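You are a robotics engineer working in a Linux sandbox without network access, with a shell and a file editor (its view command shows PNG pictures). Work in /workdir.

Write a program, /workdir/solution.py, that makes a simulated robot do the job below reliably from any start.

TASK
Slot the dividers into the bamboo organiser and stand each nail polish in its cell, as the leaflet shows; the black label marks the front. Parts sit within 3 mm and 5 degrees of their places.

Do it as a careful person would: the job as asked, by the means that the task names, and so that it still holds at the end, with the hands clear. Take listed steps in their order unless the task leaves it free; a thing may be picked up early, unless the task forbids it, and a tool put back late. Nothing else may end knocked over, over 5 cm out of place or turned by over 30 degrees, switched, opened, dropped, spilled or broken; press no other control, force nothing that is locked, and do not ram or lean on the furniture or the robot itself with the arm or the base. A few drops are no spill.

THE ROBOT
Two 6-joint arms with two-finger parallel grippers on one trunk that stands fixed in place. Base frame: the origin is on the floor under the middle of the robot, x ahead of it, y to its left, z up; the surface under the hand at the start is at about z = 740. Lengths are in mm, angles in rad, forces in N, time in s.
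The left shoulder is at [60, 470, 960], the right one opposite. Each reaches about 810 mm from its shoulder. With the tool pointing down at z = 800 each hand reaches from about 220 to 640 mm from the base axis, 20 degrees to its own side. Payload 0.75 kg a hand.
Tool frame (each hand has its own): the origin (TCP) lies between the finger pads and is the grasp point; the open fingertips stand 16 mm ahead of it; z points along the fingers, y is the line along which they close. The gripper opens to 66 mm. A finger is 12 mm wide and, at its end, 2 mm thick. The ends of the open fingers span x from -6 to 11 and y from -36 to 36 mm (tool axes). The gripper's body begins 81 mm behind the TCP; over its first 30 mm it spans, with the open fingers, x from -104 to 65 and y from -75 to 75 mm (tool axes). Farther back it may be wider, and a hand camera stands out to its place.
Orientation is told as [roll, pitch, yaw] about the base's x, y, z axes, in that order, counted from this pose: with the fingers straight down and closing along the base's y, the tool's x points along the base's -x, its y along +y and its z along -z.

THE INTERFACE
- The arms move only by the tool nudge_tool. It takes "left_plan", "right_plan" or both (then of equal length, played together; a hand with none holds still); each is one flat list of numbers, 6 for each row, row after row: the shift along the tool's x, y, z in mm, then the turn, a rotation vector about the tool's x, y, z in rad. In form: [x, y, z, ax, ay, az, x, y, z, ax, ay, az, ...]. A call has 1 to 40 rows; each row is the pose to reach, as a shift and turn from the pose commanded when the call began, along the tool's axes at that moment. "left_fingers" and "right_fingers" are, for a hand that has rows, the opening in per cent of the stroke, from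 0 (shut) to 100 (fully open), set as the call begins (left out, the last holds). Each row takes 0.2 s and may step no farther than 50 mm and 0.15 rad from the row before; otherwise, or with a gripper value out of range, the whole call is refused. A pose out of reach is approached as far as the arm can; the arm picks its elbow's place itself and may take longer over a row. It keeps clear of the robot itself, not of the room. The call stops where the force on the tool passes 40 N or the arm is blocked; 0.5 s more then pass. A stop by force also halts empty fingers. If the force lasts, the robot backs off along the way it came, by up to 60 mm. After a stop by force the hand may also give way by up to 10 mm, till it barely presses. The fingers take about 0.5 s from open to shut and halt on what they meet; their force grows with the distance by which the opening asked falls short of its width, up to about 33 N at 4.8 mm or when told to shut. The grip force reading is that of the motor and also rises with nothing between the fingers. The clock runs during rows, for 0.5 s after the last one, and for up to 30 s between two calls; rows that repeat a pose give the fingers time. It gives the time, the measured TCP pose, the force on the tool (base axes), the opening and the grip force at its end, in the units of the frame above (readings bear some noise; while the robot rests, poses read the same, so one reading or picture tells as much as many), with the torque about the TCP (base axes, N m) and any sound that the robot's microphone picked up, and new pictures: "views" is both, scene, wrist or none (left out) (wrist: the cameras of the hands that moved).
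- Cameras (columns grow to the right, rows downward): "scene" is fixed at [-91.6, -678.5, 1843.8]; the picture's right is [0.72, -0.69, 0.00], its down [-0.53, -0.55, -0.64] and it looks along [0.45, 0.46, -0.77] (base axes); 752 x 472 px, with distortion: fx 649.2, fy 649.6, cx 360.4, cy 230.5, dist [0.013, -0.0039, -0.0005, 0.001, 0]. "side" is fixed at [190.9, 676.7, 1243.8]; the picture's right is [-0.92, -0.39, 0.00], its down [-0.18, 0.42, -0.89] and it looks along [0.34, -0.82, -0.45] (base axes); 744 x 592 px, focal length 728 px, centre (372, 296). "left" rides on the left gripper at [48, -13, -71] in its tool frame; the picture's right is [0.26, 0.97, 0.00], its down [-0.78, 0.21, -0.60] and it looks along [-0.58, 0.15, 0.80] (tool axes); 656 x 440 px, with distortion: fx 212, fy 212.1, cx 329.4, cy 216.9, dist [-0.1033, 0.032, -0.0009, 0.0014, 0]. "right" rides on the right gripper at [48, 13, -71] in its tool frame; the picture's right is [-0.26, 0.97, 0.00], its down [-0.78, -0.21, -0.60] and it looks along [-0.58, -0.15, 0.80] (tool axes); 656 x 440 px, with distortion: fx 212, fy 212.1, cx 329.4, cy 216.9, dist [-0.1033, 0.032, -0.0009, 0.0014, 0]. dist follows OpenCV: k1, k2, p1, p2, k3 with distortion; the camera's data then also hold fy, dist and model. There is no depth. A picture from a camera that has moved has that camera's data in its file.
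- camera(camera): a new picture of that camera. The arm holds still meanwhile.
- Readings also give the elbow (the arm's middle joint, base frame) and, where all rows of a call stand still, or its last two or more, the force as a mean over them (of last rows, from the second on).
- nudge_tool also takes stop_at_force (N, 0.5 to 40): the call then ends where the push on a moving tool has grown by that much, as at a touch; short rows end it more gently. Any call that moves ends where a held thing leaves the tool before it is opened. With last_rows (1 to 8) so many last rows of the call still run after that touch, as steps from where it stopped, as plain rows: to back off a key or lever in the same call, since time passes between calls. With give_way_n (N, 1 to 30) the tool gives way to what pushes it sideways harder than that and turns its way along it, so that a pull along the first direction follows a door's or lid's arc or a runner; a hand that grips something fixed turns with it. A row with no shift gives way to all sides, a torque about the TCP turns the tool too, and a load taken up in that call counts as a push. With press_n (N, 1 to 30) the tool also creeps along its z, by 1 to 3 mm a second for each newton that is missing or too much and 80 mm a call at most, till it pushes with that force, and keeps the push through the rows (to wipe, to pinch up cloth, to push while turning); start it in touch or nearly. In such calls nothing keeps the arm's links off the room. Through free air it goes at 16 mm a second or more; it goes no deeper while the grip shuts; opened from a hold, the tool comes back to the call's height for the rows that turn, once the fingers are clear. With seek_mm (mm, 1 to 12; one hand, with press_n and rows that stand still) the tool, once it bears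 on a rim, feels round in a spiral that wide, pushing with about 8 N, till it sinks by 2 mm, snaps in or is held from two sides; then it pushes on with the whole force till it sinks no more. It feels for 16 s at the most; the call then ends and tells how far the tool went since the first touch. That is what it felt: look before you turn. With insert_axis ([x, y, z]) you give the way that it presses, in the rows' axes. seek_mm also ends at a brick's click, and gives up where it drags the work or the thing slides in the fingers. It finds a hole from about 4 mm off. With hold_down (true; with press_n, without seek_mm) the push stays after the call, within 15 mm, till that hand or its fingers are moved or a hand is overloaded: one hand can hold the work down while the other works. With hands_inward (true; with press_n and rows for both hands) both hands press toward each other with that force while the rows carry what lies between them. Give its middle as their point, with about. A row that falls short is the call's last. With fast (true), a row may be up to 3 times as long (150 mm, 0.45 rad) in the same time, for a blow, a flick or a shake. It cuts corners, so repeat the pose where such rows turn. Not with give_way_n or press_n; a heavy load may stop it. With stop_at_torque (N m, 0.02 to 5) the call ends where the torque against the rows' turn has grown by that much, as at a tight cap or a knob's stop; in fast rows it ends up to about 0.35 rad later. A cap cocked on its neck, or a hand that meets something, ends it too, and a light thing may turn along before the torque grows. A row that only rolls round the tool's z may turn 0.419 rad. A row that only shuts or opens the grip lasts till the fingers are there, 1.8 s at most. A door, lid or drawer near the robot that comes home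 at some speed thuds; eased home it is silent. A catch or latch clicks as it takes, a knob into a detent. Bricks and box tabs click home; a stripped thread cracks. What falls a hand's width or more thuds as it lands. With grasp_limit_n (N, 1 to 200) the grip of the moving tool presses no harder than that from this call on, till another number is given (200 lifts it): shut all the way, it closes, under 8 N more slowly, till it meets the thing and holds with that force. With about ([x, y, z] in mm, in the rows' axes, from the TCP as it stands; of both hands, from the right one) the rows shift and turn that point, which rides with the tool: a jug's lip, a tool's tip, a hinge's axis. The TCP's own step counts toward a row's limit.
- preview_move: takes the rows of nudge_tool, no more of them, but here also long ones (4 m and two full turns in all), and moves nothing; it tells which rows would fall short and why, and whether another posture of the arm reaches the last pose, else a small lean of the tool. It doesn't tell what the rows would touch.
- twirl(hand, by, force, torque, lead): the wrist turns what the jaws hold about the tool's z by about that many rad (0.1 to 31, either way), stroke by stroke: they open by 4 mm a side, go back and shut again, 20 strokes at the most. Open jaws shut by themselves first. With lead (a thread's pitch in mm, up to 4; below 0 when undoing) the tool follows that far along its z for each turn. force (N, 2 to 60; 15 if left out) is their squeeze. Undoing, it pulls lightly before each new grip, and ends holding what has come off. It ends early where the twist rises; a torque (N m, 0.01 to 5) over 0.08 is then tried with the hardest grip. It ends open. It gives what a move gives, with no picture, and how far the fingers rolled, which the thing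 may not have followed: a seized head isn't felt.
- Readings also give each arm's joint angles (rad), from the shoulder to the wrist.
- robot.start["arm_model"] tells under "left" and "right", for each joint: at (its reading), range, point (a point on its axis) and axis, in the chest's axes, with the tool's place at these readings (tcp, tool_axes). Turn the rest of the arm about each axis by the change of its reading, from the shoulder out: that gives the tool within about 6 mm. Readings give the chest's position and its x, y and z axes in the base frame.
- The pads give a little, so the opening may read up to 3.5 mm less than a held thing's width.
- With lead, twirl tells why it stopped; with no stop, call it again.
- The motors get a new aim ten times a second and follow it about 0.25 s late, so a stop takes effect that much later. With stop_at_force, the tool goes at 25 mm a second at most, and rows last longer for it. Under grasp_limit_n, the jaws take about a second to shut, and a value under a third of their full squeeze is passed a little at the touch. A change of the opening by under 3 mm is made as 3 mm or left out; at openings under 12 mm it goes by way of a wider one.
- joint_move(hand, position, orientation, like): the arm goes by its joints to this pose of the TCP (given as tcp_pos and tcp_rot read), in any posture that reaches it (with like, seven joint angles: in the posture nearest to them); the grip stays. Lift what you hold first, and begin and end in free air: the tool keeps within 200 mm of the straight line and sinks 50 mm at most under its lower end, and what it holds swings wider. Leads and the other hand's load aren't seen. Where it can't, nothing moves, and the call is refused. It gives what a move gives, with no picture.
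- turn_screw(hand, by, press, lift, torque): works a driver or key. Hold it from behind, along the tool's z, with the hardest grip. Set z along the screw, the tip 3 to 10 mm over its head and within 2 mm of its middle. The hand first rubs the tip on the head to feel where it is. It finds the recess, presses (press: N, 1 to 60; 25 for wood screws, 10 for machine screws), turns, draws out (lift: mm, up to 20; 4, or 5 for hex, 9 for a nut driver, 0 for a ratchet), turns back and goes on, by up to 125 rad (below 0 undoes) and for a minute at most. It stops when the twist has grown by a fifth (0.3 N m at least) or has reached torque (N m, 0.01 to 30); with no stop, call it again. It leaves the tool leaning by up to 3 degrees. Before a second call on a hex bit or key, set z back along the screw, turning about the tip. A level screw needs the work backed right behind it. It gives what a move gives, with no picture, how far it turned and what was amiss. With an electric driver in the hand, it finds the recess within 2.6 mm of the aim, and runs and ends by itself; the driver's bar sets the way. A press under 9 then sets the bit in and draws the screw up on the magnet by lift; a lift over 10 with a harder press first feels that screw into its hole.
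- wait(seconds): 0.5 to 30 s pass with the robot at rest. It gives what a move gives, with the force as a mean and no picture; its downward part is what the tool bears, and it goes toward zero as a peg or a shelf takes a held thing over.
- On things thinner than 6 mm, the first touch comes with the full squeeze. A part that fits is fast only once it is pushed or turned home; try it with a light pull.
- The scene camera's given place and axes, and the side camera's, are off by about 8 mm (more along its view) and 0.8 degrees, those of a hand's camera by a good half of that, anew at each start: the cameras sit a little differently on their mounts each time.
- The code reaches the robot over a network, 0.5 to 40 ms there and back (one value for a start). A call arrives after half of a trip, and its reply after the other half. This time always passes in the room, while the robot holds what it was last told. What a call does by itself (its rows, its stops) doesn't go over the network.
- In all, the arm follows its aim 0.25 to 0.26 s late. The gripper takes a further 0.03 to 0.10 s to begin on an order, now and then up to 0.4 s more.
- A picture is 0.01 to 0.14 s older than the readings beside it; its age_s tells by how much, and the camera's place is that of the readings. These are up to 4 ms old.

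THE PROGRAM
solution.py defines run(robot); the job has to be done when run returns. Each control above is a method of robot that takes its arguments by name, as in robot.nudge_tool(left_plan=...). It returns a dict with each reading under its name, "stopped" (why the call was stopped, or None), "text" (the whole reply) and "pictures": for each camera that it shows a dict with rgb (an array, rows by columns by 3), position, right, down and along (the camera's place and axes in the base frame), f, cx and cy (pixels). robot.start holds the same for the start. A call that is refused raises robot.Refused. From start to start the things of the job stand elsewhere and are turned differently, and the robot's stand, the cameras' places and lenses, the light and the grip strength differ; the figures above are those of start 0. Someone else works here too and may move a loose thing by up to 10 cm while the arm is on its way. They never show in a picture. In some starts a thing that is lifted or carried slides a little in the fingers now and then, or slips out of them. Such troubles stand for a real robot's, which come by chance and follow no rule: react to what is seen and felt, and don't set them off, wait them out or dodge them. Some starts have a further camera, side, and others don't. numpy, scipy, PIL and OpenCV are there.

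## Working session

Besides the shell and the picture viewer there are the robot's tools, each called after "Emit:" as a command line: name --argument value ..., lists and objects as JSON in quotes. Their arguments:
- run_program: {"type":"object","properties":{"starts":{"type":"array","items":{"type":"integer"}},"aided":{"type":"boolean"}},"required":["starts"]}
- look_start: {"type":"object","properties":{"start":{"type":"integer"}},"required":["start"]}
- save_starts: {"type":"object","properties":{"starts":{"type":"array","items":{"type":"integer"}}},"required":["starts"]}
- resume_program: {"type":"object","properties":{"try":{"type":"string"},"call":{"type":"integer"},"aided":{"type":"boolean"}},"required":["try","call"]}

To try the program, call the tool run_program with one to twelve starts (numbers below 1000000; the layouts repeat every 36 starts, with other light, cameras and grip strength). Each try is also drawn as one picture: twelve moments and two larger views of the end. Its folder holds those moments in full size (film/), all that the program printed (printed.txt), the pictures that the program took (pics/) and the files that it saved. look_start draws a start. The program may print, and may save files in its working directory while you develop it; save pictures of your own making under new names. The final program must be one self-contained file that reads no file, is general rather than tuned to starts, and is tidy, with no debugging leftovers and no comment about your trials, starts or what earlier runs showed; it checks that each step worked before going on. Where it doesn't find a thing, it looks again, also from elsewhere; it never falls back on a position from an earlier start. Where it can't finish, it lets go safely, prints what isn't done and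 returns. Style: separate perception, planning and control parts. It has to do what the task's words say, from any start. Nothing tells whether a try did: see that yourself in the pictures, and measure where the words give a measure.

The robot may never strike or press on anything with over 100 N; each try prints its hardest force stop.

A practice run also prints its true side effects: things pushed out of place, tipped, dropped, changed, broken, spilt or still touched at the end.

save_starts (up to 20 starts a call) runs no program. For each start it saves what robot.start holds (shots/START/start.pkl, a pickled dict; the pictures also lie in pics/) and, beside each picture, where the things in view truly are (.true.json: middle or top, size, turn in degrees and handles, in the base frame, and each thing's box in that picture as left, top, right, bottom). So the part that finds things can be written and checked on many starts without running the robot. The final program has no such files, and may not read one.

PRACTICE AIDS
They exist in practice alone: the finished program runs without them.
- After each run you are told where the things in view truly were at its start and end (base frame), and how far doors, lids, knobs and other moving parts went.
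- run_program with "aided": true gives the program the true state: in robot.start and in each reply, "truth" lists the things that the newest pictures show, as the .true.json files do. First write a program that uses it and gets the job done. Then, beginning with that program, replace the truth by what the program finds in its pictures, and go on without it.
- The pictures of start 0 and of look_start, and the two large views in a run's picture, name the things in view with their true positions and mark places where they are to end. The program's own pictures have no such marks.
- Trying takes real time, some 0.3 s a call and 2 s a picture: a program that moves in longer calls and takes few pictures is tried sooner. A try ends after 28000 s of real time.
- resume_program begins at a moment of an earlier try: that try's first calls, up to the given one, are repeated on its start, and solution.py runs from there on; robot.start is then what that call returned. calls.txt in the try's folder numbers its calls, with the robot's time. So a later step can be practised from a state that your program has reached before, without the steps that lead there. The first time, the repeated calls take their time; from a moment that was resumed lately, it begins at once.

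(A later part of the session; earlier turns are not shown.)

Emit:
run_program --starts '[117,134,125,124,123,136,143,114,127,146]'

```text
start 117: the program ran to its end; ended at 820 s after 480 calls; force stops 0; side effects: none; picture: runs/037_start117/film.png
truly, at the start (base frame, mm): long divider middle [553.0, 249.0, 765.0], turned -1.0 degrees; long divider middle [552.0, 183.0, 765.0], turned -1.0 degrees; long divider middle [550.0, 117.0, 765.0], turned -1.0 degrees; short divider middle [554.0, 282.0, 765.0], turned -1.0 degrees; short divider middle [552.0, 216.0, 765.0], turned -1.0 degrees; short divider middle [551.0, 150.0, 765.0], turned -1.0 degrees; short divider middle [549.0, 84.0, 765.0], turned -1.0 degrees; nail polish bottle middle [592.0, -437.0, 784.0], turned -90.0 degrees; nail polish bottle middle [528.0, -363.0, 784.0], turned -90.0 degrees; nail polish bottle middle [464.0, -437.0, 784.0], turned -90.0 degrees; nail polish bottle middle [656.0, -363.0, 784.0], turned -90.0 degrees; nail polish bottle middle [464.0, -363.0, 784.0], turned -90.0 degrees; nail polish bottle middle [528.0, -437.0, 784.0], turned -90.0 degrees; nail polish bottle middle [592.0, -363.0, 784.0], turned -90.0 degrees; white tray middle [560.0, -400.0, 745.0], turned -90.0 degrees; bamboo organiser middle [540.0, -140.0, 763.0], turned -90.0 degrees
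truly, at the end (base frame, mm): long divider middle [486.0, -139.0, 766.0], turned -89.0 degrees; long divider middle [537.0, -138.0, 766.0], turned -89.0 degrees; long divider middle [588.0, -137.0, 766.0], turned -89.0 degrees; short divider middle [538.0, -215.0, 766.0], turned 1.0 degrees; short divider middle [537.0, -163.0, 766.0], turned 1.0 degrees; short divider middle [536.0, -113.0, 766.0], turned 1.0 degrees; short divider middle [535.0, -61.0, 766.0], turned 1.0 degrees; nail polish bottle middle [610.0, -36.0, 785.0], turned -89.0 degrees; nail polish bottle middle [613.0, -87.0, 785.0], turned -90.0 degrees; nail polish bottle middle [613.0, -137.0, 785.0], turned -90.0 degrees; nail polish bottle middle [614.0, -188.0, 785.0], turned -90.0 degrees; nail polish bottle middle [614.0, -239.0, 785.0], turned -89.0 degrees; nail polish bottle middle [511.0, -88.0, 785.0], turned -90.0 degrees; nail polish bottle middle [513.0, -190.0, 785.0], turned -89.0 degrees; white tray middle [560.0, -400.0, 745.0], turned -90.0 degrees; divider tray middle [552.0, 183.0, 749.0], turned -91.0 degrees
[74] TROUBLE long divider 2 does not go all the way down
calls 480 looks 175 real 1076 cpu 75

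start 134: the program ran to its end; ended at 834 s after 477 calls; force stops 0; side effects: none; picture: runs/037_start134/film.png
truly, at the start (base frame, mm): long divider middle [548.0, 223.0, 765.0], turned 2.0 degrees; long divider middle [550.0, 157.0, 765.0], turned 2.0 degrees; long divider middle [553.0, 91.0, 765.0], turned 2.0 degrees; short divider middle [546.0, 256.0, 765.0], turned 2.0 degrees; short divider middle [549.0, 190.0, 765.0], turned 2.0 degrees; short divider middle [551.0, 124.0, 765.0], turned 2.0 degrees; short divider middle [554.0, 58.0, 765.0], turned 2.0 degrees; nail polish bottle middle [592.0, -437.0, 784.0], turned -90.0 degrees; nail polish bottle middle [528.0, -363.0, 784.0], turned -90.0 degrees; nail polish bottle middle [464.0, -437.0, 784.0], turned -90.0 degrees; nail polish bottle middle [656.0, -363.0, 784.0], turned -90.0 degrees; nail polish bottle middle [464.0, -363.0, 784.0], turned -90.0 degrees; nail polish bottle middle [528.0, -437.0, 784.0], turned -90.0 degrees; nail polish bottle middle [592.0, -363.0, 784.0], turned -90.0 degrees; white tray middle [560.0, -400.0, 745.0], turned -90.0 degrees; bamboo organiser middle [540.0, -140.0, 763.0], turned -90.0 degrees
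truly, at the end (base frame, mm): long divider middle [486.0, -135.0, 766.0], turned -90.0 degrees; long divider middle [537.0, -135.0, 766.0], turned -90.0 degrees; long divider middle [588.0, -134.0, 766.0], turned -90.0 degrees; short divider middle [538.0, -211.0, 766.0], turned 1.0 degrees; short divider middle [537.0, -160.0, 766.0], turned 1.0 degrees; short divider middle [536.0, -109.0, 766.0], turned 1.0 degrees; short divider middle [536.0, -58.0, 766.0], turned 0.0 degrees; nail polish bottle middle [612.0, -33.0, 785.0], turned -90.0 degrees; nail polish bottle middle [612.0, -84.0, 785.0], turned -90.0 degrees; nail polish bottle middle [613.0, -135.0, 785.0], turned -90.0 degrees; nail polish bottle middle [612.0, -185.0, 785.0], turned -90.0 degrees; nail polish bottle middle [613.0, -237.0, 785.0], turned -91.0 degrees; nail polish bottle middle [510.0, -85.0, 785.0], turned -90.0 degrees; nail polish bottle middle [512.0, -187.0, 785.0], turned -90.0 degrees; white tray middle [560.0, -400.0, 745.0], turned -90.0 degrees; divider tray middle [550.0, 157.0, 749.0], turned -88.0 degrees
calls 477 looks 179 real 1095 cpu 88

start 125: the program ran to its end; ended at 755 s after 438 calls; force stops 0; side effects: none; picture: runs/037_start125/film.png
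truly, at the start (base frame, mm): long divider middle [555.0, 271.0, 765.0], turned -1.0 degrees; long divider middle [554.0, 205.0, 765.0], turned -1.0 degrees; long divider middle [553.0, 139.0, 765.0], turned -1.0 degrees; short divider middle [556.0, 304.0, 765.0], turned -1.0 degrees; short divider middle [555.0, 238.0, 765.0], turned -1.0 degrees; short divider middle [554.0, 172.0, 765.0], turned -1.0 degrees; short divider middle [553.0, 106.0, 765.0], turned -1.0 degrees; nail polish bottle middle [592.0, -387.0, 784.0], turned -90.0 degrees; nail polish bottle middle [528.0, -313.0, 784.0], turned -90.0 degrees; nail polish bottle middle [464.0, -387.0, 784.0], turned -90.0 degrees; nail polish bottle middle [656.0, -313.0, 784.0], turned -90.0 degrees; nail polish bottle middle [464.0, -313.0, 784.0], turned -90.0 degrees; nail polish bottle middle [528.0, -387.0, 784.0], turned -90.0 degrees; nail polish bottle middle [592.0, -313.0, 784.0], turned -90.0 degrees; bamboo organiser middle [540.0, -90.0, 763.0], turned -90.0 degrees; white tray middle [560.0, -350.0, 745.0], turned -90.0 degrees
truly, at the end (base frame, mm): long divider middle [484.0, -92.0, 766.0], turned -89.0 degrees; long divider middle [535.0, -91.0, 766.0], turned -89.0 degrees; long divider middle [586.0, -91.0, 766.0], turned -89.0 degrees; short divider middle [537.0, -168.0, 766.0], turned 1.0 degrees; short divider middle [535.0, -116.0, 766.0], turned 1.0 degrees; short divider middle [535.0, -65.0, 766.0], turned 1.0 degrees; short divider middle [534.0, -14.0, 766.0], turned 1.0 degrees; nail polish bottle middle [610.0, 11.0, 785.0], turned -89.0 degrees; nail polish bottle middle [610.0, -40.0, 785.0], turned -89.0 degrees; nail polish bottle middle [611.0, -92.0, 785.0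], turned -89.0 degrees; nail polish bottle middle [612.0, -141.0, 785.0], turned -89.0 degrees; nail polish bottle middle [613.0, -192.0, 785.0], turned -90.0 degrees; nail polish bottle middle [509.0, -40.0, 785.0], turned -90.0 degrees; nail polish bottle middle [510.0, -143.0, 785.0], turned -90.0 degrees; white tray middle [560.0, -350.0, 745.0], turned -90.0 degrees; divider tray middle [554.0, 206.0, 749.0], turned -91.0 degrees
[50] TROUBLE long divider 2 does not find its second groove
[266] TROUBLE the red bottle is not in the middle of its cell
calls 438 looks 160 real 991 cpu 61

start 124: the program ran to its end; ended at 805 s after 467 calls; force stops 0; side effects: none; picture: runs/037_start124/film.png
truly, at the start (base frame, mm): long divider middle [605.0, 328.0, 765.0], turned 2.0 degrees; long divider middle [608.0, 262.0, 765.0], turned 2.0 degrees; long divider middle [611.0, 196.0, 765.0], turned 2.0 degrees; short divider middle [604.0, 361.0, 765.0], turned 2.0 degrees; short divider middle [607.0, 295.0, 765.0], turned 2.0 degrees; short divider middle [609.0, 229.0, 765.0], turned 2.0 degrees; short divider middle [612.0, 163.0, 765.0], turned 2.0 degrees; nail polish bottle middle [642.0, -337.0, 784.0], turned -90.0 degrees; nail polish bottle middle [578.0, -263.0, 784.0], turned -90.0 degrees; nail polish bottle middle [514.0, -337.0, 784.0], turned -90.0 degrees; nail polish bottle middle [706.0, -263.0, 784.0], turned -90.0 degrees; nail polish bottle middle [514.0, -263.0, 784.0], turned -90.0 degrees; nail polish bottle middle [578.0, -337.0, 784.0], turned -90.0 degrees; nail polish bottle middle [642.0, -263.0, 784.0], turned -90.0 degrees
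truly, at the end (base frame, mm): long divider middle [535.0, -37.0, 766.0], turned -89.0 degrees; long divider middle [587.0, -37.0, 766.0], turned -90.0 degrees; long divider middle [638.0, -36.0, 766.0], turned -90.0 degrees; short divider middle [587.0, -113.0, 766.0], turned 1.0 degrees; short divider middle [587.0, -62.0, 766.0], turned 1.0 degrees; short divider middle [587.0, -11.0, 766.0], turned 1.0 degrees; short divider middle [586.0, 40.0, 766.0], turned 1.0 degrees; nail polish bottle middle [661.0, 65.0, 785.0], turned -89.0 degrees; nail polish bottle middle [661.0, 15.0, 785.0], turned -90.0 degrees; nail polish bottle middle [663.0, -37.0, 785.0], turned -90.0 degrees; nail polish bottle middle [662.0, -88.0, 785.0], turned -90.0 degrees; nail polish bottle middle [663.0, -138.0, 785.0], turned -89.0 degrees; nail polish bottle middle [559.0, 14.0, 785.0], turned -90.0 degrees; nail polish bottle middle [560.0, -88.0, 785.0], turned -90.0 degrees; white tray middle [610.0, -300.0, 745.0], turned -90.0 degrees; divider tray middle [608.0, 263.0, 749.0], turned -88.0 degrees
[266] TROUBLE the red bottle is not in the middle of its cell
[289] TROUBLE the red bottle is not in the middle of its cell
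calls 467 looks 171 real 1047 cpu 80

start 123: the program ran to its end; ended at 781 s after 448 calls; force stops 0; side effects: none; picture: runs/037_start123/film.png
truly, at the start (base frame, mm): long divider middle [612.0, 375.0, 765.0], turned 0.0 degrees; long divider middle [611.0, 309.0, 765.0], turned 0.0 degrees; long divider middle [611.0, 243.0, 765.0], turned 0.0 degrees; short divider middle [612.0, 408.0, 765.0], turned 0.0 degrees; short divider middle [611.0, 342.0, 765.0], turned 0.0 degrees; short divider middle [611.0, 276.0, 765.0], turned 0.0 degrees; short divider middle [611.0, 210.0, 765.0], turned 0.0 degrees; nail polish bottle middle [642.0, -287.0, 784.0], turned -90.0 degrees; nail polish bottle middle [578.0, -213.0, 784.0], turned -90.0 degrees; nail polish bottle middle [514.0, -287.0, 784.0], turned -90.0 degrees; nail polish bottle middle [706.0, -213.0, 784.0], turned -90.0 degrees; nail polish bottle middle [514.0, -213.0, 784.0], turned -90.0 degrees; nail polish bottle middle [578.0, -287.0, 784.0], turned -90.0 degrees; nail polish bottle middle [642.0, -213.0, 784.0], turned -90.0 degrees
truly, at the end (base frame, mm): long divider middle [535.0, 10.0, 766.0], turned -90.0 degrees; long divider middle [586.0, 11.0, 766.0], turned -90.0 degrees; long divider middle [637.0, 11.0, 766.0], turned -90.0 degrees; short divider middle [587.0, -66.0, 766.0], turned 0.0 degrees; short divider middle [586.0, -15.0, 766.0], turned 0.0 degrees; short divider middle [586.0, 36.0, 766.0], turned 0.0 degrees; short divider middle [585.0, 87.0, 766.0], turned 0.0 degrees; nail polish bottle middle [660.0, 111.0, 785.0], turned -89.0 degrees; nail polish bottle middle [660.0, 62.0, 785.0], turned -90.0 degrees; nail polish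 bottle middle [662.0, 11.0, 785.0], turned -90.0 degrees; nail polish bottle middle [663.0, -40.0, 785.0], turned -89.0 degrees; nail polish bottle middle [663.0, -91.0, 785.0], turned -90.0 degrees; nail polish bottle middle [560.0, 61.0, 785.0], turned -90.0 degrees; nail polish bottle middle [561.0, -41.0, 785.0], turned -90.0 degrees; divider tray middle [611.0, 309.0, 749.0], turned -90.0 degrees; white tray middle [610.0, -250.0, 745.0], turned -90.0 degrees
[252] TROUBLE the red bottle is not in the middle of its cell
calls 448 looks 154 real 1000 cpu 69

start 136: the program ran to its end; ended at 754 s after 430 calls; force stops 0; side effects: none; picture: runs/037_start136/film.png
truly, at the start (base frame, mm): long divider middle [613.0, 370.0, 765.0], turned -4.0 degrees; long divider middle [609.0, 304.0, 765.0], turned -4.0 degrees; long divider middle [605.0, 238.0, 765.0], turned -4.0 degrees; short divider middle [616.0, 402.0, 765.0], turned -4.0 degrees; short divider middle [611.0, 337.0, 765.0], turned -4.0 degrees; short divider middle [607.0, 271.0, 765.0], turned -4.0 degrees; short divider middle [603.0, 205.0, 765.0], turned -4.0 degrees; nail polish bottle middle [642.0, -287.0, 784.0], turned -90.0 degrees; nail polish bottle middle [578.0, -213.0, 784.0], turned -90.0 degrees; nail polish bottle middle [514.0, -287.0, 784.0], turned -90.0 degrees; nail polish bottle middle [706.0, -213.0, 784.0], turned -90.0 degrees; nail polish bottle middle [514.0, -213.0, 784.0], turned -90.0 degrees; nail polish bottle middle [578.0, -287.0, 784.0], turned -90.0 degrees; nail polish bottle middle [642.0, -213.0, 784.0], turned -90.0 degrees; divider tray middle [609.0, 304.0, 749.0], turned -94.0 degrees; bamboo organiser middle [590.0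, 10.0, 763.0], turned -90.0 degrees
truly, at the end (base frame, mm): long divider middle [537.0, 7.0, 766.0], turned -90.0 degrees; long divider middle [588.0, 7.0, 766.0], turned -90.0 degrees; long divider middle [639.0, 7.0, 766.0], turned -90.0 degrees; short divider middle [588.0, -69.0, 766.0], turned 0.0 degrees; short divider middle [588.0, -18.0, 766.0], turned 0.0 degrees; short divider middle [588.0, 33.0, 766.0], turned 0.0 degrees; short divider middle [588.0, 84.0, 766.0], turned 0.0 degrees; nail polish bottle middle [664.0, 109.0, 785.0], turned -90.0 degrees; nail polish bottle middle [665.0, 58.0, 785.0], turned -90.0 degrees; nail polish bottle middle [664.0, 7.0, 785.0], turned -96.0 degrees; nail polish bottle middle [665.0, -44.0, 785.0], turned -90.0 degrees; nail polish bottle middle [665.0, -95.0, 785.0], turned -90.0 degrees; nail polish bottle middle [562.0, 58.0, 785.0], turned -90.0 degrees; nail polish bottle middle [563.0, -44.0, 785.0], turned -90.0 degrees; divider tray middle [609.0, 303.0, 749.0], turned -94.0 degrees; white tray middle [610.0, -250.0, 745.0], turned -90.0 degrees
[284] TROUBLE the yellow bottle slipped out of the fingers
calls 430 looks 152 real 961 cpu 56

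start 143: the program ran to its end; ended at 757 s after 441 calls; force stops 0; side effects: none; picture: runs/037_start143/film.png
truly, at the start (base frame, mm): long divider middle [549.0, 425.0, 765.0], turned 2.0 degrees; long divider middle [551.0, 359.0, 765.0], turned 2.0 degrees; long divider middle [552.0, 293.0, 765.0], turned 2.0 degrees; short divider middle [548.0, 458.0, 765.0], turned 2.0 degrees; short divider middle [550.0, 392.0, 765.0], turned 2.0 degrees; short divider middle [551.0, 326.0, 765.0], turned 2.0 degrees; short divider middle [553.0, 260.0, 765.0], turned 2.0 degrees; nail polish bottle middle [592.0, -237.0, 784.0], turned -90.0 degrees; nail polish bottle middle [528.0, -163.0, 784.0], turned -90.0 degrees; nail polish bottle middle [464.0, -237.0, 784.0], turned -90.0 degrees; nail polish bottle middle [656.0, -163.0, 784.0], turned -90.0 degrees; nail polish bottle middle [464.0, -163.0, 784.0], turned -90.0 degrees; nail polish bottle middle [528.0, -237.0, 784.0], turned -90.0 degrees; nail polish bottle middle [592.0, -163.0, 784.0], turned -90.0 degrees
truly, at the end (base frame, mm): long divider middle [484.0, 61.0, 766.0], turned -90.0 degrees; long divider middle [535.0, 62.0, 766.0], turned -90.0 degrees; long divider middle [586.0, 62.0, 766.0], turned -90.0 degrees; short divider middle [536.0, -14.0, 766.0], turned 0.0 degrees; short divider middle [535.0, 37.0, 766.0], turned 0.0 degrees; short divider middle [535.0, 88.0, 766.0], turned 0.0 degrees; short divider middle [534.0, 139.0, 766.0], turned 0.0 degrees; nail polish bottle middle [611.0, 162.0, 785.0], turned -90.0 degrees; nail polish bottle middle [611.0, 113.0, 785.0], turned -90.0 degrees; nail polish bottle middle [611.0, 62.0, 785.0], turned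 -90.0 degrees; nail polish bottle middle [612.0, 12.0, 785.0], turned -86.0 degrees; nail polish bottle middle [610.0, -40.0, 785.0], turned -89.0 degrees; nail polish bottle middle [508.0, 113.0, 785.0], turned -91.0 degrees; nail polish bottle middle [509.0, 11.0, 785.0], turned -90.0 degrees; divider tray middle [551.0, 360.0, 749.0], turned -88.0 degrees; white tray middle [560.0, -200.0, 745.0], turned -90.0 degrees
[325] TROUBLE the green bottle is not in the middle of its cell
calls 441 looks 156 real 994 cpu 74

start 114: the program ran to its end; ended at 871 s after 501 calls; force stops 0; side effects: none; picture: runs/037_start114/film.png
truly, at the start (base frame, mm): long divider middle [565.0, 332.0, 765.0], turned -2.0 degrees; long divider middle [563.0, 266.0, 765.0], turned -2.0 degrees; long divider middle [561.0, 200.0, 765.0], turned -2.0 degrees; short divider middle [566.0, 365.0, 765.0], turned -2.0 degrees; short divider middle [564.0, 299.0, 765.0], turned -2.0 degrees; short divider middle [562.0, 233.0, 765.0], turned -2.0 degrees; short divider middle [560.0, 167.0, 765.0], turned -2.0 degrees; nail polish bottle middle [592.0, -337.0, 784.0], turned -90.0 degrees; nail polish bottle middle [528.0, -263.0, 784.0], turned -90.0 degrees; nail polish bottle middle [464.0, -337.0, 784.0], turned -90.0 degrees; nail polish bottle middle [656.0, -263.0, 784.0], turned -90.0 degrees; nail polish bottle middle [464.0, -263.0, 784.0], turned -90.0 degrees; nail polish bottle middle [528.0, -337.0, 784.0], turned -90.0 degrees; nail polish bottle middle [592.0, -263.0, 784.0], turned -90.0 degrees; divider tray middle [563.0, 266.0, 749.0], turned -92.0 degrees; bamboo organiser middle [540.0, -40.0, 763.0], turned -90.0 degrees
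truly, at the end (base frame, mm): long divider middle [487.0, -38.0, 766.0], turned -89.0 degrees; long divider middle [538.0, -38.0, 766.0], turned -89.0 degrees; long divider middle [589.0, -37.0, 766.0], turned -89.0 degrees; short divider middle [539.0, -114.0, 766.0], turned 1.0 degrees; short divider middle [538.0, -63.0, 766.0], turned 1.0 degrees; short divider middle [538.0, -12.0, 766.0], turned 1.0 degrees; short divider middle [537.0, 39.0, 766.0], turned 1.0 degrees; nail polish bottle middle [613.0, 65.0, 785.0], turned -90.0 degrees; nail polish bottle middle [612.0, 15.0, 785.0], turned -91.0 degrees; nail polish bottle middle [614.0, -36.0, 785.0], turned -89.0 degrees; nail polish bottle middle [613.0, -88.0, 785.0], turned -100.0 degrees; nail polish bottle middle [614.0, -139.0, 785.0], turned -90.0 degrees; nail polish bottle middle [512.0, 12.0, 785.0], turned -92.0 degrees; nail polish bottle middle [512.0, -88.0, 785.0], turned -90.0 degrees; white tray middle [560.0, -300.0, 745.0], turned -90.0 degrees; divider tray middle [563.0, 268.0, 749.0], turned -92.0 degrees
[120] TROUBLE short divider 1 slipped out of the fingers
[199] TROUBLE short divider 5 slipped out of the fingers
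[376] TROUBLE the green bottle is not in the middle of its cell
[382] TROUBLE the green bottle is not where it was
calls 501 looks 176 real 1078 cpu 79

start 127: the program ran to its end; ended at 788 s after 424 calls; force stops 0; side effects: none; picture: runs/037_start127/film.png
truly, at the start (base frame, mm): long divider middle [558.0, 338.0, 765.0], turned -2.0 degrees; long divider middle [557.0, 272.0, 765.0], turned -2.0 degrees; long divider middle [555.0, 206.0, 765.0], turned -2.0 degrees; short divider middle [559.0, 371.0, 765.0], turned -2.0 degrees; short divider middle [558.0, 305.0, 765.0], turned -2.0 degrees; short divider middle [556.0, 239.0, 765.0], turned -2.0 degrees; short divider middle [554.0, 173.0, 765.0], turned -2.0 degrees; nail polish bottle middle [592.0, -337.0, 784.0], turned -90.0 degrees; nail polish bottle middle [528.0, -263.0, 784.0], turned -90.0 degrees; nail polish bottle middle [464.0, -337.0, 784.0], turned -90.0 degrees; nail polish bottle middle [656.0, -263.0, 784.0], turned -90.0 degrees; nail polish bottle middle [464.0, -263.0, 784.0], turned -90.0 degrees; nail polish bottle middle [528.0, -337.0, 784.0], turned -90.0 degrees; nail polish bottle middle [592.0, -263.0, 784.0], turned -90.0 degrees; bamboo organiser middle [540.0, -40.0, 763.0], turned -90.0 degrees; white tray middle [560.0, -300.0, 745.0], turned -90.0 degrees
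truly, at the end (base frame, mm): long divider middle [282.0, -8.0, 766.0], turned -100.0 degrees; long divider middle [332.0, -17.0, 766.0], turned -100.0 degrees; long divider middle [382.0, -26.0, 766.0], turned -100.0 degrees; short divider middle [319.0, -92.0, 766.0], turned -10.0 degrees; short divider middle [328.0, -42.0, 766.0], turned -10.0 degrees; short divider middle [337.0, 9.0, 766.0], turned -10.0 degrees; short divider middle [346.0, 59.0, 766.0], turned -10.0 degrees; nail polish bottle middle [425.0, 70.0, 785.0], turned -100.0 degrees; nail polish bottle middle [566.0, -28.0, 758.0], turned -113.0 degrees; nail polish bottle middle [464.0, -337.0, 784.0], turned -90.0 degrees; nail polish bottle middle [656.0, -263.0, 784.0], turned -90.0 degrees; nail polish bottle middle [464.0, -263.0, 784.0], turned -90.0 degrees; nail polish bottle middle [528.0, -337.0, 784.0], turned -90.0 degrees; nail polish bottle middle [592.0, -263.0, 784.0], turned -90.0 degrees; white tray middle [560.0, -300.0, 745.0], turned -90.0 degrees; divider tray middle [557.0, 271.0, 749.0], turned -92.0 degrees
[256] TROUBLE the orange bottle slipped out of the fingers
[287] TROUBLE the orange bottle is not to be found
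[315] TROUBLE the orange bottle is not to be found
[327] TROUBLE the orange bottle is out of reach
[339] TROUBLE the orange bottle is out of reach
[351] TROUBLE the orange bottle is out of reach
[363] TROUBLE the orange bottle is out of reach
[375] TROUBLE the orange bottle is out of reach
[387] TROUBLE the orange bottle is out of reach
[399] TROUBLE the orange bottle is out of reach
[411] TROUBLE the orange bottle is out of reach
[423] TROUBLE the orange bottle is out of reach
Stopped: the orange bottle is out of reach. Not in place: the orange bottle, the yellow bottle, the green bott
calls 424 looks 176 real 995 cpu 128

start 146: the program ran to its end; ended at 767 s after 439 calls; force stops 0; side effects: none; picture: runs/037_start146/film.png
truly, at the start (base frame, mm): long divider middle [605.0, 421.0, 765.0], turned -2.0 degrees; long divider middle [603.0, 355.0, 765.0], turned -2.0 degrees; long divider middle [601.0, 289.0, 765.0], turned -2.0 degrees; short divider middle [606.0, 454.0, 765.0], turned -2.0 degrees; short divider middle [604.0, 388.0, 765.0], turned -2.0 degrees; short divider middle [602.0, 322.0, 765.0], turned -2.0 degrees; short divider middle [600.0, 256.0, 765.0], turned -2.0 degrees; nail polish bottle middle [642.0, -237.0, 784.0], turned -90.0 degrees; nail polish bottle middle [578.0, -163.0, 784.0], turned -90.0 degrees; nail polish bottle middle [514.0, -237.0, 784.0], turned -90.0 degrees; nail polish bottle middle [706.0, -163.0, 784.0], turned -90.0 degrees; nail polish bottle middle [514.0, -163.0, 784.0], turned -90.0 degrees; nail polish bottle middle [578.0, -237.0, 784.0], turned -90.0 degrees; nail polish bottle middle [642.0, -163.0, 784.0], turned -90.0 degrees; divider tray middle [603.0, 355.0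, 749.0], turned -92.0 degrees; bamboo organiser middle [590.0, 60.0, 763.0], turned -90.0 degrees
truly, at the end (base frame, mm): long divider middle [535.0, 59.0, 766.0], turned -90.0 degrees; long divider middle [586.0, 60.0, 766.0], turned -90.0 degrees; long divider middle [637.0, 60.0, 766.0], turned -90.0 degrees; short divider middle [587.0, -17.0, 766.0], turned 0.0 degrees; short divider middle [586.0, 35.0, 766.0], turned 0.0 degrees; short divider middle [586.0, 85.0, 766.0], turned 0.0 degrees; short divider middle [585.0, 136.0, 766.0], turned 0.0 degrees; nail polish bottle middle [660.0, 161.0, 785.0], turned -90.0 degrees; nail polish bottle middle [661.0, 110.0, 785.0], turned -90.0 degrees; nail polish bottle middle [661.0, 60.0, 785.0], turned -90.0 degrees; nail polish bottle middle [662.0, 9.0, 785.0], turned -90.0 degrees; nail polish bottle middle [663.0, -41.0, 785.0], turned -90.0 degrees; nail polish bottle middle [559.0, 110.0, 785.0], turned -90.0 degrees; nail polish bottle middle [561.0, 9.0, 785.0], turned -91.0 degrees; divider tray middle [603.0, 355.0, 749.0], turned -92.0 degrees; white tray middle [610.0, -200.0, 745.0], turned -90.0 degrees
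calls 439 looks 149 real 992 cpu 66
```

```bash
cd /workdir && ls && wc -l src/* && cat tmp/show.sh && ls runs 2>/dev/null | tail -15; ls
```

```text
build.py
dev
pics
runs
shots
solution.py
src
start0
tmp
     7 src/00_head.py
   219 src/10_geometry.py
   242 src/20_models.py
   321 src/30_vision.py
   103 src/40_estimate.py
   272 src/50_scene.py
   267 src/60_planning.py
   141 src/65_places.py
   211 src/70_control.py
   248 src/80_worker.py
   329 src/90_job.py
  2360 total
#!/bin/bash
# show.sh run from to [all]
awk -v a=$2 -v b=$3 'match($0,/\[[0-9]+\]/) && RSTART<5 {n=substr($0,RSTART+1,RLENGTH-2)+0} n>=a && n<=b' /workdir/runs/$1/dbg.txt | if [ -n "$4" ]; then cat; else grep -v "^   \[\|is_in_gr\|  error       along\|  push_home"; fi | cut -c1-170
035_start113
035_start121
035_start138
036_start112
036_start126
037_start114
037_start117
037_start123
037_start124
037_start125
037_start127
037_start134
037_start136
037_start143
037_start146
build.py
dev
pics
runs
shots
solution.py
src
start0
tmp
```

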